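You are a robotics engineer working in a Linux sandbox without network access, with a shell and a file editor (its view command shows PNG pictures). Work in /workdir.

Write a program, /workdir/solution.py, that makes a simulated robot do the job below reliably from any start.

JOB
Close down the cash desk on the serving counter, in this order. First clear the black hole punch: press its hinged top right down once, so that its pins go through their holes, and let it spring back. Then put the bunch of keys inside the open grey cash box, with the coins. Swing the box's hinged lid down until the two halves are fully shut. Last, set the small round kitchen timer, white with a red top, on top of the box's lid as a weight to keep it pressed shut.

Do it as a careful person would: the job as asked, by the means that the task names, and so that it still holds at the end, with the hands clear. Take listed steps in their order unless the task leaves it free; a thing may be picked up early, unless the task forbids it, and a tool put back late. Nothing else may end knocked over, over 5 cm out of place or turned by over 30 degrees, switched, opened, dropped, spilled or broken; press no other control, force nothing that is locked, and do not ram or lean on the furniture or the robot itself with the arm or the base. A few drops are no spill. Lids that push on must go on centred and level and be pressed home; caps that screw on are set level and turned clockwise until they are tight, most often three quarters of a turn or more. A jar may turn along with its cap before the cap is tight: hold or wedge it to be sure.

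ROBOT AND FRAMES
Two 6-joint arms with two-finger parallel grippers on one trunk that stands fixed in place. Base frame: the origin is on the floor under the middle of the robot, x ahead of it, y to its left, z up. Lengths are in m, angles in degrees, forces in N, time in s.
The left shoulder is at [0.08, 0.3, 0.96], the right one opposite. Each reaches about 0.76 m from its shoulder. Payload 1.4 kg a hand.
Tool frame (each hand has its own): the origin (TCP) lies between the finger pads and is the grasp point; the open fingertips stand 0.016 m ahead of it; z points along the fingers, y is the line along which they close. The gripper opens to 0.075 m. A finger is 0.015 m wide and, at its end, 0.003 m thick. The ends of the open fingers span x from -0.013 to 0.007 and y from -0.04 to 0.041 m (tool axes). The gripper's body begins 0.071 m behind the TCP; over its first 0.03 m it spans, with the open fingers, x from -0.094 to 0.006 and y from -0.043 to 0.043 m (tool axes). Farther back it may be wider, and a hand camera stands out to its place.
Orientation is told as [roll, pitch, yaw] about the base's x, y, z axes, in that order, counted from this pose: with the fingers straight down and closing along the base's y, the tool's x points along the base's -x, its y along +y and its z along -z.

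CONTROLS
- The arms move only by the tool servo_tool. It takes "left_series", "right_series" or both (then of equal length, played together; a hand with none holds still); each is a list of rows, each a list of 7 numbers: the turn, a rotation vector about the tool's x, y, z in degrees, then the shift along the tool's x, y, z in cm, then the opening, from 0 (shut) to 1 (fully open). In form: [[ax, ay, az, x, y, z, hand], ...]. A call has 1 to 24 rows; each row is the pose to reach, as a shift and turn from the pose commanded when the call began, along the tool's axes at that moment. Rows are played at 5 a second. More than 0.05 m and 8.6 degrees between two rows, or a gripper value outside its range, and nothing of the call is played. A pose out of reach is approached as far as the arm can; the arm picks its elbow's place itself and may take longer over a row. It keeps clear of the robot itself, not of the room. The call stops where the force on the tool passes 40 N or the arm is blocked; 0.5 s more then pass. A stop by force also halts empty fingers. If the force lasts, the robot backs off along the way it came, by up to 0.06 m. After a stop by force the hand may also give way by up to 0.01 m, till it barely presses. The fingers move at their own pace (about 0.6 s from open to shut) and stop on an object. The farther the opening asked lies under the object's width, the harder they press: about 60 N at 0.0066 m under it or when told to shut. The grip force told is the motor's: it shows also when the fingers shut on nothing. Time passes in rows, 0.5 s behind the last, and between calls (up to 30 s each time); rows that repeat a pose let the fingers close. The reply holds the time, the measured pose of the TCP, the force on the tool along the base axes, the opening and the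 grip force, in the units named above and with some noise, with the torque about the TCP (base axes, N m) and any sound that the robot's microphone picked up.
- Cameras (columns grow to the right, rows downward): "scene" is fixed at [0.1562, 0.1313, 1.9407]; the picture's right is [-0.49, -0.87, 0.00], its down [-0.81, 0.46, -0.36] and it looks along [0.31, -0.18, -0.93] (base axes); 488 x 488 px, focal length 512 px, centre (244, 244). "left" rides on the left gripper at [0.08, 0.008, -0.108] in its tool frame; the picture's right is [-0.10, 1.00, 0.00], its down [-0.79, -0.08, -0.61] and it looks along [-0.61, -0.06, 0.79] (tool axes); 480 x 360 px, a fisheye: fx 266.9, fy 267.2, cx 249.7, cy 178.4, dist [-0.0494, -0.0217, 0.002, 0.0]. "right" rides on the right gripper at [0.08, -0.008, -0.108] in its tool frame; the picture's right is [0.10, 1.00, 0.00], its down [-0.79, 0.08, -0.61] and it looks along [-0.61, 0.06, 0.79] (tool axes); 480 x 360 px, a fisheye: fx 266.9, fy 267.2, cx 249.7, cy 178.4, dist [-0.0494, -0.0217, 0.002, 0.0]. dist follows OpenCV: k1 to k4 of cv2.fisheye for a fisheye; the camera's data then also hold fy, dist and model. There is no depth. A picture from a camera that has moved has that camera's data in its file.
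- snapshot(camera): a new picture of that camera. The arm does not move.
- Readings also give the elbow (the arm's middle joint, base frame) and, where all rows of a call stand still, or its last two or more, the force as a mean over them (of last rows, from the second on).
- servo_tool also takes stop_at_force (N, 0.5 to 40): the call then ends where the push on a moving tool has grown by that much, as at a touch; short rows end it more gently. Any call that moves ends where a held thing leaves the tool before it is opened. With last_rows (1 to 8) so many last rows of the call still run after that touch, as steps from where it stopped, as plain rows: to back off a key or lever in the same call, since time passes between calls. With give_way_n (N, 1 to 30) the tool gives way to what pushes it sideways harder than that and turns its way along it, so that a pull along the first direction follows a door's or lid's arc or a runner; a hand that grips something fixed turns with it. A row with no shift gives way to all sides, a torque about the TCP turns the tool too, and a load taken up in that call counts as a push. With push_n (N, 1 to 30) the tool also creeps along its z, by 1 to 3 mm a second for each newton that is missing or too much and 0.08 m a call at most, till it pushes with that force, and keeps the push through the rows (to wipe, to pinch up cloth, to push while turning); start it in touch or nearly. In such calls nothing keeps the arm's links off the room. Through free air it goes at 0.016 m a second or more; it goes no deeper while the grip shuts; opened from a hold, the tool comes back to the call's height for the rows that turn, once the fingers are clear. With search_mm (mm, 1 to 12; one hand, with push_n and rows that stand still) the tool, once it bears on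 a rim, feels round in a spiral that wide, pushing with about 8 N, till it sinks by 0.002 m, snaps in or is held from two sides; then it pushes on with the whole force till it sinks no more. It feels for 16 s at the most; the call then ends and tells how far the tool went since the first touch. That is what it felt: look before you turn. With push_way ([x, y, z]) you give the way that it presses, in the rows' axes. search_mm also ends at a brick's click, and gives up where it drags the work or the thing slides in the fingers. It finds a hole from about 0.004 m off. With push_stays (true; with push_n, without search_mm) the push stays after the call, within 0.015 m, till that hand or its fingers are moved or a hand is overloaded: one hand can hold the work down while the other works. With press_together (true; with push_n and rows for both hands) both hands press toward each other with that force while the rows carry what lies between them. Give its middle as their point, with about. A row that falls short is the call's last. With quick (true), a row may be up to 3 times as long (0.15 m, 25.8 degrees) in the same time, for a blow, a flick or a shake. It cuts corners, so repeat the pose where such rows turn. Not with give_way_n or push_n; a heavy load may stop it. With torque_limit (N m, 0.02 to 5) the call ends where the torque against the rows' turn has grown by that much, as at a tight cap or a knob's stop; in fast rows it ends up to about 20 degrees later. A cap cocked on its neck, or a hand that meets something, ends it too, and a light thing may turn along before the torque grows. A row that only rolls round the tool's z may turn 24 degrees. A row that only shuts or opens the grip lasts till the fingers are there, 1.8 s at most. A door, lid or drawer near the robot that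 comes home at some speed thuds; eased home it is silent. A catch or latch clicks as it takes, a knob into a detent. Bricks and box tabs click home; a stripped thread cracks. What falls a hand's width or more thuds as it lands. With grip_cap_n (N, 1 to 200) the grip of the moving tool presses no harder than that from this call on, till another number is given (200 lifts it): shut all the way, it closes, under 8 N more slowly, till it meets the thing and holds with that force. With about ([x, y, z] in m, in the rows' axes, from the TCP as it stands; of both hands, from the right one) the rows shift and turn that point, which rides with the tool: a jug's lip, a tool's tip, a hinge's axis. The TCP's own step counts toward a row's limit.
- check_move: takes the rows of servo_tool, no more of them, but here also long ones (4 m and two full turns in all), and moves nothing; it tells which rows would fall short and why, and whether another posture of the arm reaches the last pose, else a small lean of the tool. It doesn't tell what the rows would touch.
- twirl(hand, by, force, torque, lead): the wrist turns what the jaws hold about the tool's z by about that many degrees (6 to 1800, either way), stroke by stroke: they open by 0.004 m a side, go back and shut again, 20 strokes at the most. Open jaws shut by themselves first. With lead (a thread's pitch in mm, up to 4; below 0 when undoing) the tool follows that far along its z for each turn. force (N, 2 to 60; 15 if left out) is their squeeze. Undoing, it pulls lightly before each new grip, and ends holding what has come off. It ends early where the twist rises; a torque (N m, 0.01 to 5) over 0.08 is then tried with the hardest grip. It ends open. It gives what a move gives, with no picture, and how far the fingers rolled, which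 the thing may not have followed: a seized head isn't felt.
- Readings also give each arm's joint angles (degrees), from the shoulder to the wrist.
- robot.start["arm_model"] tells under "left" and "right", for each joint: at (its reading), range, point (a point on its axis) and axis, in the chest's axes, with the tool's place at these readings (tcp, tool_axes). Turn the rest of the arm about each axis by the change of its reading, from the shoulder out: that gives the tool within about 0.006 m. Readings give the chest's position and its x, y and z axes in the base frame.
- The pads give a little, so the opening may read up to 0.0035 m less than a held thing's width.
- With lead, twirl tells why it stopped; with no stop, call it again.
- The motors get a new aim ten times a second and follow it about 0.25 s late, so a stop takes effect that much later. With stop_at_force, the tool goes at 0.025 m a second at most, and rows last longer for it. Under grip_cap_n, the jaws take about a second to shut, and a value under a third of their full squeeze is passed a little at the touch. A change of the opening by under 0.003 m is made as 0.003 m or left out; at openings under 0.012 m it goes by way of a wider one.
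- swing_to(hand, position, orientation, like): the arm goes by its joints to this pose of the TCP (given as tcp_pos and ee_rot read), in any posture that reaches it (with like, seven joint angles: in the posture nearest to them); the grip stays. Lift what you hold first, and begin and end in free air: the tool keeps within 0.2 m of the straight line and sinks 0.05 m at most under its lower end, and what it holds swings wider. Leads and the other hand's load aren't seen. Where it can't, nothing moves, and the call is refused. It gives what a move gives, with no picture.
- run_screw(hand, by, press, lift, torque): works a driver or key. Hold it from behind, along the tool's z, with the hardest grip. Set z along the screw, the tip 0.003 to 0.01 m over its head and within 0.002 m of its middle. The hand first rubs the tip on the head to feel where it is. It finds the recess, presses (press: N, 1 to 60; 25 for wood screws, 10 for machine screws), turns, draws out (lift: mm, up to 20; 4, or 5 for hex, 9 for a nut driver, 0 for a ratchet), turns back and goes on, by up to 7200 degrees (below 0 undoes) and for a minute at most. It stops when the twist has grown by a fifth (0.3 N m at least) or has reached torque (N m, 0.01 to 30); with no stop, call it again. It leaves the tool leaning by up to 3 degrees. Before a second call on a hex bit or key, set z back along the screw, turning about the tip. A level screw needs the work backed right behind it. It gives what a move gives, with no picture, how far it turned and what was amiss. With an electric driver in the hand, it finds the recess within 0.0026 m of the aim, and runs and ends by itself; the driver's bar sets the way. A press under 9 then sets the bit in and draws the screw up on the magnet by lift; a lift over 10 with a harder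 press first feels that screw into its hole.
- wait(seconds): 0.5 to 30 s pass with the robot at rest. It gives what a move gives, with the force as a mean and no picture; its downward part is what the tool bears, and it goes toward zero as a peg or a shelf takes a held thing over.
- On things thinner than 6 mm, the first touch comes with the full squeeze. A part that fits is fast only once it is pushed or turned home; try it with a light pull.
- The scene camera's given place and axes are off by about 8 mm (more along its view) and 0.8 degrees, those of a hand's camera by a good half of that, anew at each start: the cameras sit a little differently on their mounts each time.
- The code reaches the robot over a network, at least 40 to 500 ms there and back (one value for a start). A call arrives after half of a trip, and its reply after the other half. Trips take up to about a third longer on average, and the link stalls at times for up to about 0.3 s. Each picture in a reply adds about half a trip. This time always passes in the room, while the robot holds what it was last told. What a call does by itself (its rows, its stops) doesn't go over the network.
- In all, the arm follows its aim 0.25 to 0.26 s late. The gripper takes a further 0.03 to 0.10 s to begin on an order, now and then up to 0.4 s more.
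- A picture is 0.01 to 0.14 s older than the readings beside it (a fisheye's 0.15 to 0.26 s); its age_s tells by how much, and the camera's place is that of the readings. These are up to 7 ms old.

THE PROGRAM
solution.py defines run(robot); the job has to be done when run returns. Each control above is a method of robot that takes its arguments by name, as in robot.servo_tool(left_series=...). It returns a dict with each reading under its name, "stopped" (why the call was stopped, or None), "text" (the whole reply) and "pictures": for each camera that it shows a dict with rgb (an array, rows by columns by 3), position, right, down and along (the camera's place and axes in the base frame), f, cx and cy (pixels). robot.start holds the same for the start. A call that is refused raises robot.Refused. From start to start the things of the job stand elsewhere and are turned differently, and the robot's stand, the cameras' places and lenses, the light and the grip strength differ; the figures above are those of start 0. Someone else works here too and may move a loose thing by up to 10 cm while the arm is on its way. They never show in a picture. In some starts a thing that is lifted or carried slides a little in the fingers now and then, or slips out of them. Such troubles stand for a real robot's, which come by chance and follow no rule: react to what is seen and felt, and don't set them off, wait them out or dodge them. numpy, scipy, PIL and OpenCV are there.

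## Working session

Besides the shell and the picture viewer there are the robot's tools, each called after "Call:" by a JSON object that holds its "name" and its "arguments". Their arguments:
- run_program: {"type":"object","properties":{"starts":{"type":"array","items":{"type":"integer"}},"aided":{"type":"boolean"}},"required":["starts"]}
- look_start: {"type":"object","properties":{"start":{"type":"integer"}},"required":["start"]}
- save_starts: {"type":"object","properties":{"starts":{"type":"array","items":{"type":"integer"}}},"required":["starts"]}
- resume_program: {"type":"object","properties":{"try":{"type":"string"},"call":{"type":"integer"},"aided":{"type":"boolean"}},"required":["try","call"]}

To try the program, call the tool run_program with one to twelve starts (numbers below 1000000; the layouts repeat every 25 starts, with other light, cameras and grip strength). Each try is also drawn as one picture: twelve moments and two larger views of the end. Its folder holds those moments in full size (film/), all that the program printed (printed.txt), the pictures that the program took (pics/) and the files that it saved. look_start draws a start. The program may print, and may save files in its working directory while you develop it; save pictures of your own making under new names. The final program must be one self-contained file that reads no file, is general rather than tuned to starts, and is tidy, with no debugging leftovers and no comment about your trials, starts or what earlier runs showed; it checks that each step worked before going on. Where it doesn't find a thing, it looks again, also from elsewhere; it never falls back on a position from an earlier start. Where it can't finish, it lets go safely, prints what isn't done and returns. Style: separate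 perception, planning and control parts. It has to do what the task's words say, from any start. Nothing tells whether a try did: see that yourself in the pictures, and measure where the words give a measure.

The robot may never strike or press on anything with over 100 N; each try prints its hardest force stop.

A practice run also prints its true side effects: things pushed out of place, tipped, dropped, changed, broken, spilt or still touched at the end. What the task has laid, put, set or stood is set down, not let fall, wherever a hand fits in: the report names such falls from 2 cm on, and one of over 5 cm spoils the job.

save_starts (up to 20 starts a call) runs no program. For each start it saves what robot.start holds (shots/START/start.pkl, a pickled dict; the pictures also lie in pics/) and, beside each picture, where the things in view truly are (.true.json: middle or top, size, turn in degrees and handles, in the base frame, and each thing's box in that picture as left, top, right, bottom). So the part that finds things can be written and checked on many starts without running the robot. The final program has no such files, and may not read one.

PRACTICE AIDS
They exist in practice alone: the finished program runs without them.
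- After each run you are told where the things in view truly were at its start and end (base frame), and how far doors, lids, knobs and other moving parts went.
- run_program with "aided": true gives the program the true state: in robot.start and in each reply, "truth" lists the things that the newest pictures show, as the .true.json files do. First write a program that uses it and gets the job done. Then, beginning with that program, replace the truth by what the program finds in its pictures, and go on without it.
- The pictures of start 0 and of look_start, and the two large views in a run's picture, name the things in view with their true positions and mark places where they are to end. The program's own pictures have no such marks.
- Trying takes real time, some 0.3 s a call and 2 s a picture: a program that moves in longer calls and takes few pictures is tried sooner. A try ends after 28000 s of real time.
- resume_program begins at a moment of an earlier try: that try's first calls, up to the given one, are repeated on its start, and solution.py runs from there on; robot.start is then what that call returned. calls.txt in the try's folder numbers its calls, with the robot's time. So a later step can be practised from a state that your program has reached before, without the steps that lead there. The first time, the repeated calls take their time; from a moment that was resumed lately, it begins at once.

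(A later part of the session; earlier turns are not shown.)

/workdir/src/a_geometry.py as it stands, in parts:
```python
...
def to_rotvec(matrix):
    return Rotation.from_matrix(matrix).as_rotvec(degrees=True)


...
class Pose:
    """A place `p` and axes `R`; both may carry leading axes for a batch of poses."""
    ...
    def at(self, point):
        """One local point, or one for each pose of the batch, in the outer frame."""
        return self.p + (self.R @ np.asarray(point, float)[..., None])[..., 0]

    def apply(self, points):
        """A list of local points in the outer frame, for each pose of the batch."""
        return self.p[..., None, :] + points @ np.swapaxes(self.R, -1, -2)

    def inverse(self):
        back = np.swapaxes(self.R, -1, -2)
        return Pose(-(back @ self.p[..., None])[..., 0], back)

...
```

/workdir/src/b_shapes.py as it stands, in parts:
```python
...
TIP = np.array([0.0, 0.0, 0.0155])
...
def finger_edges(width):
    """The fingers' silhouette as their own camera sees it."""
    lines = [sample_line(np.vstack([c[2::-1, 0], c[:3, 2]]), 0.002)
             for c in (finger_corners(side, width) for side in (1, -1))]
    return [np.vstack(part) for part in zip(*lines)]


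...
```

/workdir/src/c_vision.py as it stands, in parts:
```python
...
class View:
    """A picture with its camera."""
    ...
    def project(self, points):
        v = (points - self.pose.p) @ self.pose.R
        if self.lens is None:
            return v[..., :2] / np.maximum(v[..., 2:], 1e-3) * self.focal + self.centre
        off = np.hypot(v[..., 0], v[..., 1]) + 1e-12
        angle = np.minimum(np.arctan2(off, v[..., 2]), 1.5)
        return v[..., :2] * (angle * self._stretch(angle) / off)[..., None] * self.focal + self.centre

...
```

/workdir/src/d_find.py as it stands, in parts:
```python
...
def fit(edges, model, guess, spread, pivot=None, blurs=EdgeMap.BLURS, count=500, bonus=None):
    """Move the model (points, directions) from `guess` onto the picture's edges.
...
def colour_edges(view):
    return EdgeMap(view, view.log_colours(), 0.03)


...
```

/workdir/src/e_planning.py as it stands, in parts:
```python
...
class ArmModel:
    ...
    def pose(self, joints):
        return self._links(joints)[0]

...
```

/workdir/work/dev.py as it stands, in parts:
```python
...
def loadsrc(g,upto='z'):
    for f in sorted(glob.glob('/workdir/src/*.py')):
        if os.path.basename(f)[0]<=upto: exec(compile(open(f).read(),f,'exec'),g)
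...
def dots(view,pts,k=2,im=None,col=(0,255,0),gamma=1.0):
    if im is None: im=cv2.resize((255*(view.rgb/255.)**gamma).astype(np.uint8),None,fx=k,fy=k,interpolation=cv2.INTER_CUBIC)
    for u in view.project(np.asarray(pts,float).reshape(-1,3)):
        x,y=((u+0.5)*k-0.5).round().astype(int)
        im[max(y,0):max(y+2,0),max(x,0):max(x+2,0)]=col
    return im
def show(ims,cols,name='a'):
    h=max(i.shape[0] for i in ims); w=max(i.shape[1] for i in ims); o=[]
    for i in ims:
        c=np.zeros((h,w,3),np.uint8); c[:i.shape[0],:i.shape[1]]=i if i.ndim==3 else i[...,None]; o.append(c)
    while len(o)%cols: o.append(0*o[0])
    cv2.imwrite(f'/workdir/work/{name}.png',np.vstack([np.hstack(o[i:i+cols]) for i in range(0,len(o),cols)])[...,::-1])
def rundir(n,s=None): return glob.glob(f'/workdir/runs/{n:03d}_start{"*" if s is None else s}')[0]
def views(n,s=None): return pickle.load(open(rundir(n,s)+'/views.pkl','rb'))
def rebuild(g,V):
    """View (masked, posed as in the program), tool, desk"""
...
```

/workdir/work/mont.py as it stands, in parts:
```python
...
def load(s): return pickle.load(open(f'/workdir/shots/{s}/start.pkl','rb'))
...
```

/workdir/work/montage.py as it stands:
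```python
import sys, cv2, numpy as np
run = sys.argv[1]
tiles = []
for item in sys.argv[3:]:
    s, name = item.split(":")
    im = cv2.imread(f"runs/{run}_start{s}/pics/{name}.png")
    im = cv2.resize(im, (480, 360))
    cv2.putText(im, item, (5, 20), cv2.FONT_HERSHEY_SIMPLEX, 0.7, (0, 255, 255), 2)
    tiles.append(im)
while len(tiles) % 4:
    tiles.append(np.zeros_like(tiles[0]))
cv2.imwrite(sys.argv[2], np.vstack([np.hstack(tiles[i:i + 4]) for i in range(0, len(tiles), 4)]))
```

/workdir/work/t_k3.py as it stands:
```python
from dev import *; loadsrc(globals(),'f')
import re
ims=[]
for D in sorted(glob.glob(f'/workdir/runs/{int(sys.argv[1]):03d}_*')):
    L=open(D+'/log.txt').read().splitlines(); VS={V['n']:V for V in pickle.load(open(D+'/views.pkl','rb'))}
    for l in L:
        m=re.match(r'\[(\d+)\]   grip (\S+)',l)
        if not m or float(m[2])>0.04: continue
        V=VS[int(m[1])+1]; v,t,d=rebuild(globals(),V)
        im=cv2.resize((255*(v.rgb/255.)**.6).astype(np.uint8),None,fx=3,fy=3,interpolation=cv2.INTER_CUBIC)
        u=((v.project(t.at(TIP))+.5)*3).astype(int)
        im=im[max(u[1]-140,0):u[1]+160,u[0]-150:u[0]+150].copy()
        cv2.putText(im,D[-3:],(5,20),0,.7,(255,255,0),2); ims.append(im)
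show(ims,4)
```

```bash
cd /workdir && cut -c1-200 runs/027_start213/log.txt | head -130; cat work/dev.py; cd work && python3 t_k3.py 27; ls -t *.png /tmp/*.png 2>/dev/null | head -3
```

```text
[0]   STEP get_ready
[3]   see box [ 482.2 -112.6  859.6] -85.3 match 0.58 share 1.00
[3]   lid 105
[3]   see timer [453.4  99.1 880. ] 0.0 match 0.67 share 1.00
[3]   see keys [ 453.3 -419.7  880. ] -43.0 match 0.45 share 1.00
[3]   see punch [492.1 228.  880. ] 0.9 match 0.38 share 1.00
[7]   see box [ 502.2 -130.   889.1] -87.3 match 0.58 share 0.90
[7]   cal left [ True] [ 496.6 -118.3] [ 0.2 -0.5  0.7  0.8  0.8  1.1]
[10]   see box [ 502.6 -118.6  876.9] -85.4 match 0.51 share 0.86
[10]   cal left [ True  True] [ 494.6 -116.3] [ 0.1 -1.3  0.8  1.6  0.9  1.1]
[12]   see box [ 497.1 -123.6  878.6] -85.6 match 0.52 share 0.94
[12]   cal left [ True  True  True] [ 496.3 -118.2] [ 0.3 -0.9  0.8  1.3  0.4  0.8]
[18]   see box [ 502.  -139.4  877.8] -86.5 match 0.55 share 0.81
[18]   cal right [ True  True  True  True] [ 499.6 -123.9] [ 0.4  0.1 -0.1 -0.5  0.5 -0.3]
[20]   see box [ 505.2 -134.9  875.3] -85.3 match 0.43 share 0.84
[20]   cal right [ True  True  True  True  True] [ 498.2 -125.6] [-0.1 -1.5  0.6  0.5  1.3 -0.5]
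[22]   see box [ 497.4 -128.3  877. ] -85.0 match 0.50 share 0.89
[22]   cal right [ True  True  True  True  True  True] [ 498.  -125.4] [-0.3 -1.6  0.7  0.6  1.6 -0.7]
[22]   STEP clear_punch
[22]   plan punch left cost 1.0 [-11.5  26.2  79.4  58.4  -0.8  -0.9]
[26]   see punch [509.1 209.1 883.6] -0.2 match 0.55 share 1.00
[29]     sink below -14.6 lag 4.4 force 2.7 [-0.4 -0.9]
[30]     sink below -4.6 lag 3.4 force 2.1 [-0.1  0. ]
[31]     sink below -0.1 lag 7.9 force 9.6 [-1.4  0.4]
[32]     sink below 0.6 lag 16.4 force 9.1 [-1.2  0.5]
[33]     sink below 3.0 lag 23.1 force 10.4 [-1.2  0.3]
[34]     sink below 7.0 lag 28.1 force 13.9 [-0.8  0.4]
[35]     sink below 9.5 lag 34.7 force 15.7 [-0.8  0.4]
[36]     sink below 11.7 lag 41.5 force 16.3 [-0.9  0.7]
[37]     sink below 14.7 lag 47.6 force 19.6 [-1.4  0.1]
[38]     sink below 18.0 lag 53.4 force 21.7 [-1.7 -0.4]
[39]     sink below 21.2 lag 59.2 force 24.5 [-2.1 -0.6]
[40]     sink below 25.8 lag 63.6 force 26.6 [-2.9  0.3]
[41] heard: thud
[41]     sink below 30.3 lag 68.2 force 28.2 [-3.9  0.5]
[44]   STEP stow_keys
[44]   plan keys right cost 0.6 [-17.3  34.6  80.4  45.5   0.6   6.8]
[49]   see keys [ 456.6 -421.2  888.7] -46.4 match 0.44 share 1.00
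[49]   plan keys right cost 0.6 [-16.3  31.4  85.4  43.6  -0.9   2.8]
[51]   see keys [ 456.9 -420.8  888.3] -45.8 match 0.45 share 1.00
[53]   see keys [ 454.5 -419.8  892.6] -46.4 match 0.46 share 1.00
[57]     sink below -9.8 lag 3.4 force 3.4 [-0.7  0.1]
[58]     sink below -8.1 lag 6.7 force 1.2 [-1.3  0.3]
[59]     sink below -2.3 lag 5.9 force 1.4 [-0.3  0.4]
[60]     sink below -1.2 lag 9.8 force 6.6 [-0.6  0. ]
[63]   grip 0
[65]   TROUBLE the fingers have not got the right hold
[68]   see box [ 498.3 -124.7  874.2] -85.4 match 0.60 share 1.00
[68]   lid 105
[68]   see timer [469.5  86.1 880. ] -0.0 match 0.66 share 1.00
[68]   see keys [ 463.  -424.4  880. ] -30.2 match 0.42 share 1.00
[68]   see punch [508.8 215.4 880. ] 0.7 match 0.37 share 1.00
[68]   plan keys right cost 0.6 [-16.3  32.3  83.8  45.2   4.6  18.1]
[70]   see keys [ 452.8 -415.7  887.3] -32.8 match 0.43 share 1.00
[70]   plan keys right cost 0.6 [-15.6  29.7  87.9  43.4   3.5  14.9]
[72]   see keys [ 452.3 -415.6  888.7] -33.3 match 0.42 share 1.00
[74]   see keys [ 449.6 -415.2  892.2] -33.4 match 0.42 share 1.00
[77]     sink below -12.0 lag 6.3 force 2.5 [0.  0.3]
[78]     sink below -4.9 lag 4.1 force 2.0 [-0.6  0.5]
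[79]     sink below -2.4 lag 6.6 force 2.6 [-0.4  0.6]
[80]     sink below -1.7 lag 10.9 force 8.5 [-0.8  0.7]
[81]     sink below -1.4 lag 15.7 force 9.0 [-0.8  0.4]
[84]   grip 0
[86]   TROUBLE the fingers have not got the right hold
[89]   see box [ 498.3 -124.8  874.7] -85.5 match 0.60 share 1.00
[89]   lid 105
[89]   see timer [469.5  86.1 880. ] -0.0 match 0.66 share 1.00
[89]   see keys [ 454.3 -418.   880. ] -20.3 match 0.39 share 1.00
[89]   see punch [509.2 214.9 880. ] 1.1 match 0.37 share 1.00
[89]   plan keys right cost 0.6 [-15.8  29.9  87.5  45.2   7.5  27. ]
[91]   see keys [ 444.6 -410.5  885.7] -17.1 match 0.39 share 1.00
[91]   plan keys right cost 0.6 [-15.2  27.3  91.2  44.4   8.3  29.5]
[93]   see keys [ 441.9 -411.5  890.9] -22.2 match 0.40 share 1.00
[96]   see keys [ 440.5 -412.6  892.1] -21.4 match 0.45 share 1.00
[100]     sink below -11.6 lag 4.3 force 1.6 [-1.4 -0.2]
[101]     sink below -7.3 lag 5.0 force 1.7 [-1.  0.]
[102]     sink below -2.5 lag 5.2 force 1.8 [-1.2  0.1]
[103]     sink below -1.4 lag 9.1 force 6.3 [-1.1  0.2]
[104]     sink below -1.1 lag 13.8 force 9.8 [-1.2  0.2]
[107]   grip 0
[109]   TROUBLE the fingers have not got the right hold
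[112]   see box [ 498.3 -124.9  875.2] -85.4 match 0.60 share 1.00
[112]   lid 105
[112]   see timer [469.5  86.2 880. ] -0.0 match 0.66 share 1.00
[112]   see keys [ 443.2 -409.7  880. ] -8.2 match 0.38 share 1.00
[112]   see punch [509.2 215.2 880. ] 1.0 match 0.37 share 1.00
[112]   plan keys right cost 0.6 [-15.2  27.   91.6  46.   10.8  38.2]
[114]   see keys [ 433.6 -404.4  887.3] -12.7 match 0.42 share 1.00
[117]   see keys [ 433.3 -404.4  889.1] -13.9 match 0.45 share 1.00
[121]     sink below -11.6 lag 5.2 force 3.2 [0.4 0.1]
[122]     sink below -6.5 lag 5.0 force 1.7 [1.1 0.6]
[123]     sink below -4.3 lag 7.8 force 2.8 [-0.1  0.6]
[124]     sink below -3.8 lag 12.3 force 7.0 [-0.3  0.3]
[127]   grip 0
[129]   TROUBLE the fingers have not got the right hold
[132]   see box [ 498.3 -124.7  873.7] -85.5 match 0.60 share 1.00
[132]   lid 105
[132]   see timer [469.5  86.2 880. ] -0.0 match 0.66 share 1.00
[132]   see keys [ 438.1 -405.6  880. ] -3.4 match 0.39 share 1.00
[132]   see punch [509.1 215.2 880. ] 0.9 match 0.37 share 1.00
[132]   plan keys right cost 0.6 [-14.8  25.7  93.4  46.5  12.   42.6]
[134]   see keys [ 427.6 -401.5  886.7] -3.6 match 0.38 share 1.00
[136]   see keys [ 428.  -401.4  889.6] -5.6 match 0.42 share 1.00
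[140]     sink below -12.6 lag 3.5 force 1.7 [ 0.4 -0.5]
[141]     sink below -9.2 lag 5.1 force 0.9 [-1.3  0.1]
[142]     sink below -5.1 lag 6.0 force 1.5 [-0.9  0. ]
[143]     sink below -3.2 lag 9.1 force 5.0 [-1.5  0.3]
[144]     sink below -2.7 lag 13.6 force 6.5 [-1.   0.3]
[147]   grip 0
[149]   TROUBLE the fingers have not got the right hold
[152]   see box [ 498.3 -124.8  875. ] -85.4 match 0.59 share 1.00
[152]   lid 105
[152]   see timer [469.5  86.1 880. ] 0.0 match 0.66 share 1.00
[152]   see keys [ 428.3 -400.3  880. ] 9.3 match 0.38 share 1.00
[152]   see punch [508.7 215.1 880. ] 0.8 match 0.37 share 1.00
[152]   plan keys right cost 0.6 [-14.6  23.6  96.1  49.2  14.9  55.2]
[154]   see keys [ 418.7 -399.5  888.9] 6.9 match 0.38 share 1.00
[157]   see keys [ 418.6 -398.9  890.1] 8.5 match 0.41 share 1.00
[160]     sink below -11.9 lag 4.7 force 2.0 [-1.5  0.7]
[161]     sink below -7.5 lag 5.4 force 2.6 [-0.8  0. ]
[162]     sink below -2.7 lag 5.5 force 2.3 [-1.3 -0.2]
[163]     sink below -2.2 lag 10.0 force 5.0 [-1.3  0.2]
[164]     sink below -2.0 lag 14.9 force 7.8 [-1.1  0.1]
[167]   grip 0
[169]   TROUBLE the fingers have not got the right hold
[172]   see box [ 498.3 -124.9  875.3] -85.4 match 0.59 share 1.00
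[172]   lid 105
[172]   see timer [469.5  86.1 880. ] 0.0 match 0.66 share 1.00
[172]   see keys [ 412.7 -391.1  880. ] 19.1 match 0.40 share 1.00
[172]   see punch [508.6 214.6 880. ] 0.3 match 0.37 share 1.00
import sys,pickle,json,glob,time,os
import numpy as np, cv2
sys.path.insert(0,'/workdir/work')
def loadsrc(g,upto='z'):
    for f in sorted(glob.glob('/workdir/src/*.py')):
        if os.path.basename(f)[0]<=upto: exec(compile(open(f).read(),f,'exec'),g)
def start(s): return pickle.load(open(f'/workdir/shots/{s}/start.pkl','rb'))
def things(lst):
    o={'coins':[]}
    for t in lst:
        if t['name']=='coin': o['coins'].append(t['centre'])
        elif 'centre' in t: o[t['name']]=t
    return o
def true(s): return things(json.load(open(f'/workdir/shots/{s}/pics/000_scene.true.json'))['things'])
def log(n): return pickle.load(open(glob.glob(f'/workdir/runs/{n:03d}_*/log.pkl')[0],'rb'))
def dots(view,pts,k=2,im=None,col=(0,255,0),gamma=1.0):
    if im is None: im=cv2.resize((255*(view.rgb/255.)**gamma).astype(np.uint8),None,fx=k,fy=k,interpolation=cv2.INTER_CUBIC)
    for u in view.project(np.asarray(pts,float).reshape(-1,3)):
        x,y=((u+0.5)*k-0.5).round().astype(int)
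        im[max(y,0):max(y+2,0),max(x,0):max(x+2,0)]=col
    return im
def show(ims,cols,name='a'):
    h=max(i.shape[0] for i in ims); w=max(i.shape[1] for i in ims); o=[]
    for i in ims:
        c=np.zeros((h,w,3),np.uint8); c[:i.shape[0],:i.shape[1]]=i if i.ndim==3 else i[...,None]; o.append(c)
    while len(o)%cols: o.append(0*o[0])
    cv2.imwrite(f'/workdir/work/{name}.png',np.vstack([np.hstack(o[i:i+cols]) for i in range(0,len(o),cols)])[...,::-1])
def rundir(n,s=None): return glob.glob(f'/workdir/runs/{n:03d}_start{"*" if s is None else s}')[0]
def views(n,s=None): return pickle.load(open(rundir(n,s)+'/views.pkl','rb'))
def rebuild(g,V):
    """View (masked, posed as in the program), tool, desk"""
    Pose=g['Pose']; v=g['View'](V['pic']); d=g['Desk'](**{k:(Pose(*x) if isinstance(x,tuple) else x) for k,x in V['desk'].items()})
    ms={}
    for h,a in V['arms'].items():
        m=g['ArmModel'](h,a['err']); m.base=a['base']; ms[h]=m
    if V['cam']=='scene':
        v.pose=Pose(*V['fix'])@v.pose
        for h,a in V['arms'].items():
            t=ms[h].true(Pose(*a['read'])); v.cover([s.moved(t) for s in g['hand_solids'](a['width'])],3); v.cover_balls(*ms[h].balls(t))
        return v,None,d
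    a=V['arms'][V['cam']]; t=ms[V['cam']].true(v.pose@Pose(*a['told']).inverse()); v.pose=t@Pose(*a['mount'])
    v.cover([s.moved(t) for s in g['hand_solids'](a['width'])],4)
    return v,t,d
def log(*a): pass
a.png
m213.png
m025.png
```

```bash
cd /workdir/work && cat > t_k4.py <<'EOF'
from dev import *; loadsrc(globals(),'f')
D=rundir(int(sys.argv[1]),sys.argv[2]); VS={V['n']:V for V in pickle.load(open(D+'/views.pkl','rb'))}
ims=[]
for n in map(int,sys.argv[3:]):
    V=VS[n]; v,t,d=rebuild(globals(),V)
    k=4
    im=cv2.resize((255*(v.rgb/255.)**.55).astype(np.uint8),None,fx=k,fy=k,interpolation=cv2.INTER_CUBIC)
    w=V['arms'][V['cam']]['width']
    im=dots(v,t.apply(finger_edges(w)[0]),k,im)
    u=((v.project(t.at(TIP))+.5)*k).astype(int)
    im=im[max(u[1]-260,0):u[1]+220,u[0]-240:u[0]+240].copy()
    cv2.putText(im,f"{n} w{w}",(5,20),0,.7,(255,255,0),2); ims.append(im)
    a=V['arms'][V['cam']]; print(n,'mount',1000*a['mount'][0],'told',1000*a['told'][0],to_rotvec(a['told'][1].T@a['mount'][1]))
show(ims,4)
EOF
python3 t_k4.py 27 213 61 64 82 85 105 108 125 128
```

```text
61 mount [  79.67839305   -7.81216392 -108.46107033] told [  79.67839305   -7.81216392 -108.46107033] [0. 0. 0.]
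64 mount [  79.67839305   -7.81216392 -108.46107033] told [  79.67839305   -7.81216392 -108.46107033] [0. 0. 0.]
82 mount [  79.67839305   -7.81216392 -108.46107033] told [  79.67839305   -7.81216392 -108.46107033] [0. 0. 0.]
85 mount [  79.67839305   -7.81216392 -108.46107033] told [  79.67839305   -7.81216392 -108.46107033] [0. 0. 0.]
105 mount [  79.67839305   -7.81216392 -108.46107033] told [  79.67839305   -7.81216392 -108.46107033] [0. 0. 0.]
108 mount [  79.67839305   -7.81216392 -108.46107033] told [  79.67839305   -7.81216392 -108.46107033] [0. 0. 0.]
125 mount [  79.67839305   -7.81216392 -108.46107033] told [  79.67839305   -7.81216392 -108.46107033] [0. 0. 0.]
128 mount [  79.67839305   -7.81216392 -108.46107033] told [  79.67839305   -7.81216392 -108.46107033] [0. 0. 0.]
```

View /workdir/work/a.png

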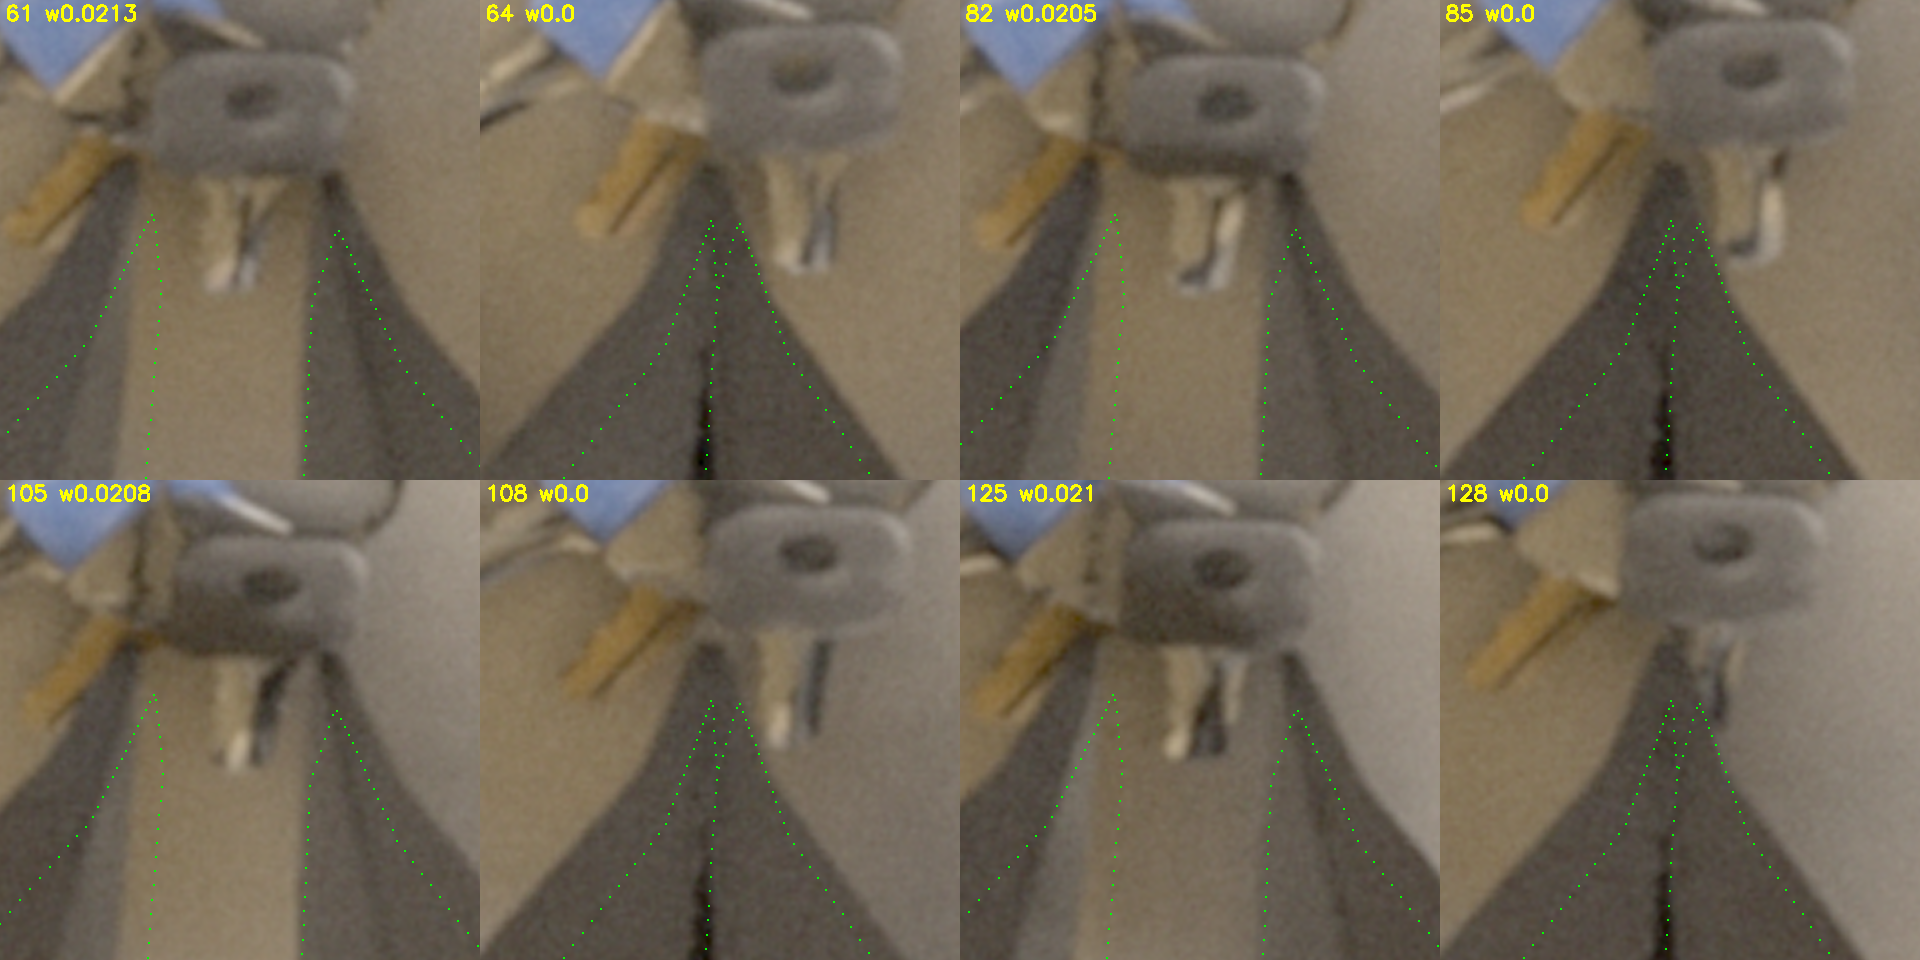

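```bash
cd /workdir/work && grep -n "def fit" -A32 ../src/c_vision.py; grep -n "def judge" -A22 ../src/c_vision.py; grep -n "def colour_edges" -A8 ../src/*.py; grep -n "class Sighting" -A14 ../src/*.py; grep -n "def find_mount" -A10 ../src/d_find.py; cat ../runs/026_start213/pics/000_right.json; cat ../src/e_z_calibrate.py; ls ../shots | wc -l
```

```text
../src/d_find.py:53:def colour_edges(view):
../src/d_find.py-54-    return EdgeMap(view, view.log_colours(), 0.03)
../src/d_find.py-55-
../src/d_find.py-56-
../src/d_find.py-57-def work_area(step):
../src/d_find.py-58-    """A grid over the part of the counter that the arms can reach."""
../src/d_find.py-59-    x, y = np.meshgrid(np.arange(0.34, 0.78, step), np.arange(-0.7, 0.6, step), indexing="ij")
../src/d_find.py-60-    return np.stack([x, y, np.full(x.shape, COUNTER_Z)], -1)
../src/d_find.py-61-
../src/d_find.py:4:class Sighting:
../src/d_find.py-5-    """Where a thing was seen, how well its edges matched (0 to 1) and which share of them was in view."""
../src/d_find.py-6-    pose: Pose
../src/d_find.py-7-    match: float = 0.0
../src/d_find.py-8-    share: float = 0.0
../src/d_find.py-9-
../src/d_find.py-10-    @property
../src/d_find.py-11-    def merit(self):
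../src/d_find.py-12-        return self.match * min(1.0, self.share / 0.6) ** 0.5
../src/d_find.py-13-
../src/d_find.py-14-
../src/d_find.py-15-def fit(edges, model, guess, spread, pivot=None, blurs=EdgeMap.BLURS, count=500, bonus=None):
../src/d_find.py-16-    """Move the model (points, directions) from `guess` onto the picture's edges.
../src/d_find.py-17-
../src/d_find.py-18-    `spread` tells how far: turns about `pivot` (degrees), shifts along x and y, and along the line of sight.
248:def find_mount(view, tool, width):
249-    """Where the hand's camera truly sits in the tool frame, from how it sees its fingers."""
250-    spread = [0.2, 0.2, 0.2, 0.004, 0.004, 0.004]
251-    sighting = fit(colour_edges(view), finger_edges(width), tool, spread, count=800)
252-    return (sighting.pose if sighting.match > 0.25 else tool).inverse() @ view.pose
{"position": [0.2264, -0.3077, 0.9925], "right": [-0.1044, 0.9946, 0.0054], "down": [0.7839, 0.0789, 0.6159], "along": [0.6122, 0.0684, -0.7878], "f": 266.9, "cx": 249.7, "cy": 178.4, "fy": 267.2, "dist": [-0.0494, -0.0217, 0.002, 0.0], "model": "fisheye", "age_s": 0.19}

def calibrate(looks, box):
    """Each arm's errors, the box's true place and which of the looks agree with these.

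    A look holds a hand, its joint readings and its tool's pose in the box's frame.
    """
    usual = np.array([1.0, 2.0, 2.0, 3.5, 2.0, 2.5, 0.008, 0.008, 0.006])

    def unpack(x):
        errors = x[3:].reshape(2, 9) * usual
        models = {hand: ArmModel(hand, e[:6], e[6:]) for hand, e in zip(SIDES, errors)}
        return models, standing(*(box.p[:2] + 0.015 * x[:2]), COUNTER_Z, box.yaw + x[2])

    def misfit(x):
        models, place = unpack(x)
        pairs = [(models[hand].pose(joints), place @ tool) for hand, joints, tool in looks]
        return np.concatenate([x] + [np.r_[(a.p - b.p) / 0.003, to_rotvec(a.R @ b.R.T) / 0.6] for a, b in pairs])

    solution = least_squares(misfit, np.zeros(21), loss="soft_l1", f_scale=2.0)
    solution = least_squares(misfit, solution.x, loss="cauchy", f_scale=2.5)
    return *unpack(solution.x), np.abs(solution.fun[21:]).reshape(-1, 6).max(1) < 4.5
40
```

View /workdir/runs/026_start213/pics/000_right.png

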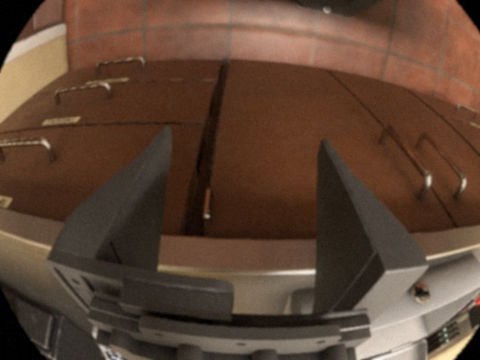

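```bash
cd /workdir/work && sed -n 15,52p ../src/d_find.py; cat > t_mount.py <<'EOF'
from dev import *; loadsrc(globals(),'f')
from PIL import Image
def pic(path):
    d=json.load(open(path[:-4]+'.json')); d['rgb']=np.array(Image.open(path).convert('RGB')); return d
def nominal(hand):
    s=1 if hand=='left' else -1
    R=np.array([[-0.10*s,1,0],[-0.79,-0.08*s,-0.61],[-0.61,-0.06*s,0.79]]).T
    u,_,v=np.linalg.svd(R); return Pose(np.array([0.08,0.008*s,-0.108]),u@v)
if __name__=='__main__':
  seen=set()
  for D in sorted(glob.glob('/workdir/runs/02[2-6]_*'),reverse=True):
    s=D.split('start')[1]
    if s in seen: continue
    seen.add(s); out=[]
    for hand in ('left','right'):
        for p in sorted(glob.glob(f'{D}/pics/*_{hand}.png'))[:4]:
            v=View(pic(p)); tool=v.pose@nominal(hand).inverse()
            si=fit(colour_edges(v),finger_edges(0.075),tool,[0.2]*3+[0.004]*3,count=800)
            d=1000*((si.pose.inverse()@v.pose).p-nominal(hand).p)
            out.append(f"{si.match:.2f}[{d[0]:4.1f} {d[1]:4.1f} {d[2]:4.1f}]")
        out.append('|')
    print(s,*out,flush=True)
EOF
OMP_NUM_THREADS=1 python3 t_mount.py
```

```text
def fit(edges, model, guess, spread, pivot=None, blurs=EdgeMap.BLURS, count=500, bonus=None):
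    """Move the model (points, directions) from `guess` onto the picture's edges.

    `spread` tells how far: turns about `pivot` (degrees), shifts along x and y, and along the line of sight.
    """
    pivot = guess.p if pivot is None else pivot
    ways = np.array([[1, 0, 0], [0, 1, 0], unit(edges.view.pose.p - guess.p)])

    def nudged(change):
        axes = from_rotvec(change[..., :3])
        return Pose(pivot + change[..., 3:] @ ways + axes @ (guess.p - pivot), axes @ guess.R)

    def score(change, blur):
        poses = nudged(change)
        return edges.response(poses, *model, blur).mean(1) + (bonus(poses) if bonus else 0.0)

    return judge(edges, model, nudged(search(score, spread, blurs, count)))


def judge(edges, model, pose):
    seen = edges.view.sees(pose.apply(model[0]))
    response = edges.response(pose[None], *model)[0]
    return Sighting(pose, response[seen].sum() / max(seen.sum(), 1), seen.mean())


def seen_from(view, parts, pose, spacing):
    return visible_edges(*parts, pose.inverse().at(view.pose.p), spacing)


def box_edges(view, pose, angle, spacing):
    """The box's edges as the view has them, with those of its floor that show through the opening."""
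    parts, eye = box_parts(angle), pose.inverse().at(view.pose.p)
    floor = sample_line(BOX_FLOOR, spacing, True)
    at_rim = floor[0] + (eye - floor[0]) * (BOX_RIM_Z - BOX_FLOOR_Z) / max(eye[2] - BOX_FLOOR_Z, 1e-3)
    seen = np.all(np.abs(at_rim[:, :2]) < BOX_HALF - 0.004, axis=1) & ~parts[0][1].hides(floor[0], eye, 0.0)
    return [np.vstack([outer, inner[seen]]) for outer, inner in zip(visible_edges(*parts, eye, spacing), floor)]


223 0.54[-1.5  4.0 -0.5] 0.56[-1.4  3.9  1.2] 0.45[-1.4  4.0 -0.4] 0.46[-1.6  3.4  0.9] | 0.54[-0.3  2.7  2.7] 0.47[ 0.6  2.6  1.7] 0.45[-0.2  2.7  3.5] 0.52[ 0.5  2.3  2.8] |
222 0.49[-0.3  2.4 -0.6] 0.55[-0.1  2.4  0.2] 0.49[-0.4  2.2  0.4] 0.58[-0.6  2.2  0.8] | 0.56[ 2.5  4.7  0.8] 0.42[ 2.5  5.2 -0.4] 0.28[ 4.4  3.2 -7.9] 0.48[ 2.7  4.8  0.8] |
221 0.47[ 0.8 -0.2 -3.2] 0.57[ 0.8 -0.2 -2.7] 0.59[ 0.7 -0.1 -2.6] 0.49[ 0.8 -0.0 -2.1] | 0.54[-2.8  3.6  4.3] 0.46[-2.7  3.7  6.1] 0.49[-2.5  3.8  4.0] 0.46[-2.4  3.5  5.9] |
220 0.54[-3.8 -3.5  1.6] 0.42[-4.3 -4.0  5.0] 0.55[-3.9 -3.7  3.2] 0.47[-3.5 -3.7  4.2] | 0.51[-8.4 -1.6 -1.3] 0.27[-9.1  1.6 12.0] 0.34[-8.2 -0.9  2.3] 0.49[-8.4 -1.3 -0.3] |
219 0.53[-2.1 -1.7 -4.7] 0.36[-1.3 -1.5 -1.3] 0.33[-1.1 -1.7  0.5] 0.34[-2.0 -0.9 -0.5] | 0.56[ 5.4  1.7 -7.3] 0.50[ 5.4  1.7 -7.1] 0.58[ 5.4  1.7 -7.3] 0.30[ 2.9  2.9 -3.6] |
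218 0.51[-8.4 -1.8  8.4] 0.59[-8.4 -2.3 10.3] 0.48[-7.4 -1.8  7.6] 0.44[-8.5 -1.9  8.7] | 0.53[ 3.8 -4.2 -7.3] 0.55[ 4.1 -4.2 -7.2] 0.47[ 4.3 -4.3 -7.4] 0.45[ 4.3 -4.2 -8.0] |
217 0.58[ 3.6 -0.0  2.1] 0.47[ 3.9 -0.6  0.8] 0.46[ 3.7 -0.2  2.5] 0.50[ 3.9 -0.4  1.7] | 0.54[-4.3  1.0  1.2] 0.31[-3.5  1.2  4.1] 0.28[-4.8  2.1  6.6] 0.46[-4.1  1.3  1.7] |
216 0.53[-0.7 -1.7  4.8] 0.52[-0.2 -1.7  4.9] 0.23[-0.7 -0.7  0.7] 0.23[-1.0 -1.2  2.3] | 0.50[-1.2 -4.6 -2.1] 0.46[-0.9 -4.4  0.1] 0.41[-1.1 -4.2  1.3] 0.49[-1.1 -4.4 -1.3] |
215 0.54[ 1.6 -1.2  2.0] 0.49[ 2.1 -1.7  0.6] 0.33[ 0.8 -0.4  0.1] 0.40[ 2.7 -0.5  0.9] | 0.58[-0.5  0.3  0.5] 0.53[-0.4  0.6  0.4] 0.46[ 0.3 -0.3  0.1] 0.56[-0.5  0.4  0.8] |
214 0.53[-0.7 -3.6 -3.0] 0.35[-0.9 -3.4 -0.1] 0.44[-0.3 -3.6 -0.5] 0.47[ 0.1 -3.2 -0.7] | 0.54[ 3.1 -4.6 -7.8] 0.54[ 3.4 -4.6 -8.1] 0.54[ 3.5 -4.8 -8.0] 0.51[ 3.0 -4.6 -6.9] |
213 0.50[-0.3  3.2 -0.8] 0.57[-0.8  3.0  0.8] 0.48[-0.6  3.2  1.3] 0.45[-0.4  2.4  2.7] | 0.46[-14.5  3.1  8.0] 0.30[-9.6  3.0 14.5] 0.29[-10.8  3.0 14.5] 0.28[-11.7  2.8 12.8] |
212 0.55[ 2.8  0.0 -2.7] 0.51[ 3.6  0.4 -3.7] 0.53[ 3.3 -0.0 -2.9] 0.53[ 3.6  0.1 -4.0] | 0.50[-4.3  5.5  2.4] 0.53[-4.3  5.4  3.7] 0.31[-3.2  5.5  7.1] 0.53[-4.3  5.3  3.0] |
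211 0.48[ 0.6 -1.4  1.5] 0.46[ 1.1 -1.3  0.5] 0.52[ 0.9 -0.8  1.1] 0.55[ 0.9 -1.1  1.6] | 0.54[-0.7 -4.1 -4.9] 0.48[-0.3 -4.0 -5.0] 0.34[-2.1 -3.0  1.5] 0.48[-0.4 -4.4 -5.2] |
210 0.52[-2.9  0.7 -1.3] 0.45[-2.6  0.5  1.2] 0.41[-2.3  1.5  1.4] 0.37[-2.8  0.3  2.7] | 0.54[-0.8 -0.7 -5.1] 0.45[-1.3 -0.3 -3.1] 0.50[-0.7 -0.7 -4.6] 0.31[ 0.3 -0.6 -1.1] |
209 0.56[-0.3  3.8  3.9] 0.50[ 0.3  4.1  2.1] 0.30[ 0.4  5.3 -1.3] 0.41[-0.0  3.7  2.6] | 0.52[ 4.2  3.2 -4.5] 0.49[ 4.0  3.6 -3.7] 0.50[ 4.6  3.6 -4.9] 0.45[ 4.0  3.3 -4.5] |
208 0.45[-7.7  0.4  7.0] 0.44[-7.9 -0.1 10.4] 0.52[-7.9 -0.1  8.5] 0.51[-8.0  0.2 10.1] | 0.54[-3.7 -6.3 -3.9] 0.41[-3.9 -6.1 -0.8] 0.39[-4.5 -3.9  5.0] 0.17[-5.1 -2.7  8.3] |
207 0.51[-0.5  0.2  1.2] 0.58[-0.1  0.2  1.6] 0.46[ 0.0  0.4  1.1] 0.54[-0.4  0.1  2.3] | 0.53[-5.8  1.6 -2.3] 0.27[-7.3  4.3 10.2] 0.50[-5.8  1.5 -1.6] 0.22[-6.9  0.5  5.1] |
206 0.50[-4.2  1.5  5.8] 0.48[-4.2  1.4  5.0] 0.46[-3.4  1.9  5.0] 0.55[-3.9  1.4  4.5] | 0.55[-0.3  3.0  0.5] 0.58[-0.3  3.0  2.2] 0.36[-0.1  2.7  2.8] 0.44[ 0.1  3.2  0.3] |
205 0.50[ 1.0 -1.9  2.0] 0.55[ 1.9 -1.5  1.8] 0.53[ 1.4 -1.4  2.8] 0.43[ 1.2 -1.7  2.9] | 0.56[ 1.3 -1.7 -0.7] 0.51[ 1.8 -1.8 -0.6] 0.51[ 1.9 -1.8 -1.4] 0.50[ 1.5 -1.7 -0.1] |
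204 0.56[-7.7 -3.6  1.8] 0.30[-3.9 -3.2  6.1] 0.58[-7.9 -3.8  3.8] 0.59[-7.7 -3.6  2.7] | 0.54[ 1.9 -0.9  1.9] 0.41[ 2.6 -1.4  0.1] 0.35[ 0.6 -1.0  0.8] 0.55[ 2.1 -1.0  2.3] |
203 0.52[-3.2  0.3  2.6] 0.53[-2.9  0.3  4.2] 0.48[-2.7  0.2  4.0] 0.39[-1.8  0.6  1.7] | 0.52[-1.1  1.2  2.8] 0.35[-0.7  1.3  1.3] 0.39[-1.0  1.4  2.8] 0.42[-0.3  1.2  0.9] |
202 0.47[ 4.1  2.7 -9.5] 0.37[ 4.2  2.8 -7.5] 0.49[ 4.6  3.0 -7.8] 0.51[ 4.8  2.9 -10.1] | 0.54[ 4.7 -1.9 -5.5] 0.61[ 4.8 -2.0 -5.2] 0.51[ 4.7 -1.7 -4.8] 0.60[ 4.7 -1.9 -5.2] |
201 0.51[-5.8  6.2  1.3] 0.45[-6.1  6.0  4.2] 0.22[-2.3  5.2  5.5] 0.30[-7.3  4.1 11.3] | 0.56[ 4.8  2.1 -0.8] 0.34[ 2.2  2.2 -4.1] 0.34[ 5.6  2.0 -3.5] 0.56[ 5.1  2.2 -0.2] |
200 0.50[-6.0 -2.6  0.7] 0.31[-5.0 -2.8  5.9] 0.58[-6.0 -2.9  2.5] 0.57[-5.9 -3.0  2.7] | 0.49[-3.6  1.4  3.2] 0.55[-3.3  1.5  4.8] 0.62[-3.3  1.6  4.5] 0.51[-3.2  1.3  3.8] |
170 0.53[-1.2  3.0  1.9] 0.62[-1.1  3.0  2.4] 0.48[-1.1  3.0  2.8] 0.30[-2.8  2.2  0.3] | 0.51[-4.4 -2.6 -0.7] 0.43[-3.7 -1.8  3.3] 0.49[-4.3 -2.4  0.3] 0.32[-2.2 -1.9  5.3] |
165 0.54[-0.6 -8.1  0.2] 0.26[ 6.5 -6.3 -0.1] 0.48[-0.2 -7.9  1.7] 0.35[ 1.3 -7.3  3.1] | 0.54[ 3.5  0.4 -2.8] 0.52[ 3.5  0.6 -2.6] 0.48[ 4.2  0.3 -4.9] 0.48[ 3.8  0.5 -3.5] |
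161 0.48[-3.2  1.1 -1.4] 0.37[-3.2  1.1  3.0] 0.44[-3.2  1.3 -1.2] 0.54[-3.2  1.1 -0.6] | 0.56[-2.9  3.0  0.9] 0.42[-3.0  3.0  2.9] 0.45[-2.6  3.1  0.8] 0.35[-1.8  2.6  3.1] |
160 0.51[ 0.6 -4.6  0.8] 0.50[ 0.7 -4.7  2.3] 0.35[ 6.6 -1.6 -5.6] 0.29[-1.0 -5.0 -1.0] | 0.55[-1.2 -2.5  3.8] 0.47[-1.0 -2.3  4.0] 0.58[-1.2 -2.2  4.6] 0.39[-0.8 -2.4  2.2] |
158 0.53[ 4.9  4.3 -9.2] 0.49[ 5.5  4.1 -9.6] 0.56[ 5.2  4.2 -8.5] 0.56[ 5.1  4.1 -8.7] | 0.56[-6.6  4.4  8.0] 0.36[-6.2  4.3  7.4] 0.58[-6.3  4.3  8.7] 0.55[-5.5  4.3  7.6] |
157 0.50[-1.0  1.5 -3.4] 0.44[ 0.3  1.8 -2.5] 0.41[-1.7  0.6  1.4] 0.36[-1.6  0.1  2.1] | 0.55[-0.8  1.6 -1.4] 0.49[-0.9  1.5 -0.3] 0.49[-0.9  1.8  1.5] 0.43[-0.3  1.1  0.2] |
156 0.52[-2.4 -0.2 -1.6] 0.48[-2.5 -0.2 -1.5] 0.40[-1.4  0.5 -2.0] 0.45[-2.6 -0.2  1.2] | 0.51[-6.8 -1.3  4.8] 0.34[-6.6 -0.9  8.3] 0.47[-6.3 -1.2  5.1] 0.52[-6.4 -1.3  5.3] |
155 0.48[-3.2 -3.0  2.2] 0.46[-3.2 -2.8  3.1] 0.48[-3.3 -3.0  4.3] 0.45[-3.0 -3.1  3.5] | 0.57[-1.9  5.2  3.1] 0.48[-1.9  5.3  4.4] 0.53[-2.0  5.2  4.6] 0.40[-1.4  4.9  5.7] |
153 0.56[-6.3  0.5 11.1] 0.58[-6.1  0.3 10.8] 0.36[-6.4  0.1  9.2] 0.64[-6.2  0.5 11.5] | 0.55[ 3.1  2.8 -7.9] 0.56[ 3.6  3.0 -7.3] 0.44[ 3.2  3.0 -6.8] 0.53[ 3.6  2.8 -8.2] |
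151 0.54[ 4.4 -1.4 -9.9] 0.59[ 4.3 -1.6 -9.1] 0.61[ 4.5 -1.9 -8.9] 0.54[ 4.5 -1.2 -9.1] | 0.51[ 1.7  2.5 -3.2] 0.57[ 2.4  2.8 -3.7] 0.41[ 2.2  2.3 -4.1] 0.39[ 2.0  2.7 -2.9] |
174 0.54[-5.1 -0.8  6.0] 0.28[-3.0  0.3  3.2] 0.57[-5.0 -0.9  6.4] 0.56[-5.1 -0.8  6.6] | 0.55[ 2.4 -0.9 -1.0] 0.56[ 2.9 -1.0 -1.3] 0.31[ 3.3 -0.3 -3.7] 0.49[ 2.6 -0.8 -0.2] |
171 0.50[-3.4  2.4  2.4] 0.48[-3.3  2.5  2.8] 0.60[-3.0  2.5  1.5] 0.51[-3.1  2.5  2.3] | 0.53[-2.2 -0.6  0.5] 0.51[-2.7 -0.2  3.1] 0.52[-2.3 -0.3  1.4] 0.48[-1.5 -1.0  0.6] |
169 0.55[-4.3 -0.0  0.3] 0.39[-3.8  0.4  3.0] 0.37[-3.4  0.9  2.0] 0.34[-4.0 -0.4  4.2] | 0.59[-5.3  2.4  2.5] 0.44[-5.4  2.4  2.5] 0.39[-5.8  3.0  5.8] 0.59[-5.3  2.3  2.6] |
164 0.54[ 2.7  2.3 -4.8] 0.51[ 3.0  2.4 -4.6] 0.50[ 3.3  2.2 -5.3] 0.59[ 2.9  2.3 -4.1] | 0.49[-7.3 -1.6  6.3] 0.53[-6.8 -1.7  7.2] 0.55[-7.1 -1.6  7.6] 0.52[-7.4 -1.4  9.4] |
159 0.49[ 3.0 -1.9 -1.8] 0.32[ 3.3 -1.8 -3.4] 0.57[ 3.3 -2.0 -0.9] 0.38[ 4.0 -1.7 -3.0] | 0.52[-1.0  1.8 -3.8] 0.45[-1.3  1.7 -1.8] 0.38[-0.1  1.9 -3.7] 0.32[ 0.2  1.4 -0.9] |
152 0.53[ 2.1  1.1 -8.4] 0.35[ 2.6  1.4 -6.0] 0.47[ 3.2  1.3 -5.6] 0.48[ 3.3  1.7 -7.6] | 0.50[ 3.6 -0.7  0.9] 0.61[ 3.9 -0.8  1.7] 0.24[ 2.3 -0.7 -3.1] 0.45[ 3.5 -0.5  2.2] |
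147 0.53[-6.0 -1.9  4.5] 0.65[-6.1 -2.1  6.6] 0.62[-5.9 -2.1  5.3] 0.53[-5.6 -1.8  6.9] | 0.52[ 4.8  1.5 -4.0] 0.46[ 4.9  1.7 -5.9] 0.52[ 4.4  1.9 -3.7] 0.32[ 5.0  0.9 -7.3] |
145 0.52[-8.0 -4.1  6.3] 0.42[-7.7 -4.0  9.8] 0.32[-5.6 -3.8 10.0] 0.46[-7.1 -3.7  5.3] | 0.55[-3.3 -0.6  3.3] 0.61[-2.9 -0.5  4.1] 0.57[-3.3 -0.4  4.4] 0.46[-3.1 -0.5  3.7] |
143 0.56[ 4.0 -3.3  0.1] 0.49[ 4.0 -3.2  1.1] 0.47[ 4.0 -3.3  0.4] 0.53[ 4.2 -3.5  0.3] | 0.54[-4.1 -1.8 -0.5] 0.31[-3.4 -1.7  3.6] 0.54[-4.0 -1.7  0.2] 0.50[-4.0 -1.8  0.7] |
141 0.53[-2.1 -0.8  0.3] 0.61[-2.1 -0.9  1.6] 0.67[-1.9 -0.8  1.4] 0.51[-2.2 -0.9  1.9] | 0.52[-1.5  2.3 -1.5] 0.52[-1.1  2.4 -0.5] 0.60[-1.2  2.3  0.3] 0.58[-1.2  2.1 -0.3] |
138 0.55[-0.6  1.5 12.3] 0.26[ 1.0  4.2  2.3] 0.31[ 7.2  6.2  1.1] 0.54[-0.1  2.2 11.9] | 0.51[ 0.8  1.1 -2.7] 0.53[ 1.3  1.1 -2.2] 0.60[ 1.2  1.2 -2.2] 0.59[ 1.3  1.1 -2.2] |
129 0.52[ 1.9 -4.3 -4.0] 0.38[ 2.7 -3.3 -7.3] 0.57[ 2.1 -4.3 -3.4] 0.52[ 2.4 -4.0 -4.9] | 0.48[ 1.6 -1.0  3.5] 0.33[ 2.6 -2.0 -0.3] 0.29[-0.2 -0.8  3.2] 0.27[ 2.3 -2.0  0.0] |
125 0.49[ 1.9 -2.1  1.4] 0.29[ 2.8 -0.9 -4.6] 0.57[ 2.2 -2.4  1.3] 0.29[ 2.6 -0.6 -3.1] | 0.51[ 1.2 -1.0 -3.3] 0.50[ 1.4 -0.7 -2.3] 0.55[ 1.2 -0.7 -2.1] 0.58[ 1.3 -0.7 -2.2] |
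```

```bash
cd /workdir && python3 work/montage.py 026 work/m216.png 216:214_scene 216:226_left 216:232_left 216:250_scene 216:262_left 216:268_left 216:286_scene 216:300_left 216:306_left 216:310_left 215:113_right 215:118_scene; grep -n "def track_timer" -A32 src/d_find.py
```

```text
204:def track_timer(view, guess, shift, tilt):
205-    """Fit the whole timer near where it is believed to be."""
206-    edges, sighting = colour_edges(view), Sighting(guess)
207-    for share, blurs in ((1.0, EdgeMap.BLURS), (0.4, (2.0, 1.0))):
208-        model = seen_from(view, ([TIMER], TIMER_SEAMS), sighting.pose, 0.003)
209-        spread = share * np.array([tilt, tilt, 0.01, shift, shift, shift])
210-        sighting = fit(edges, model, sighting.pose, spread, sighting.pose.at(0.03 * UP), blurs)
211-    cap = sighting.pose.apply(TIMER_CAP_SIDE)
212-    near_side = cap[np.argsort(np.linalg.norm(cap - view.pose.p, axis=1))[:5]]
213-    return sighting if np.median(view.sample(redness(view), near_side[None])) > 0.15 else Sighting(guess)
214-
215-
216-def find_keys(view, edges, level, depth_spread=1e-5):
217-    """Search for the keys at height `level`: a small blue patch with three blades beside it."""
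218-    colours = view.log_colours()
219-    blue = colours[..., 2] - 0.5 * (colours[..., 0] + colours[..., 1])
220-    grid = work_area(0.002) * [1, 1, 0] + level * UP
221-    top_view = view.sample(blue, grid)
222-    background = (cv2.medianBlur(np.uint8(np.clip(top_view * 200 + 128, 0, 255)), 21) - 128.0) / 200
223-    patches = cv2.GaussianBlur(top_view, (0, 0), 1.5) - background
224-    patches[view.sample(view.blind.astype(np.float32), grid, 1) > 0] = -np.inf
225-    model = key_edges()
226-    beside = sample_line(circle(0.052, 0.0), 0.008, True)[0]
227-    found = [Sighting(standing(0, 0, level))]
228-    yaws = turn(2, np.arange(0, 360, 6.0))
229-    places = grid.reshape(-1, 3)
230-    for spot, head in product(places[peaks(places, patches.ravel(), 0.03, 6)], KEY_BLUE):
231-        around = np.median(view.sample(blue, spot + beside[None]))
232-
233-        def blueness(poses):
234-            return np.clip(view.sample(blue, poses.apply(head)).mean(1) - around, 0, 0.3)
235-
236-        middle = view.on_level(view.project(spot), level + head[0, 2])
```

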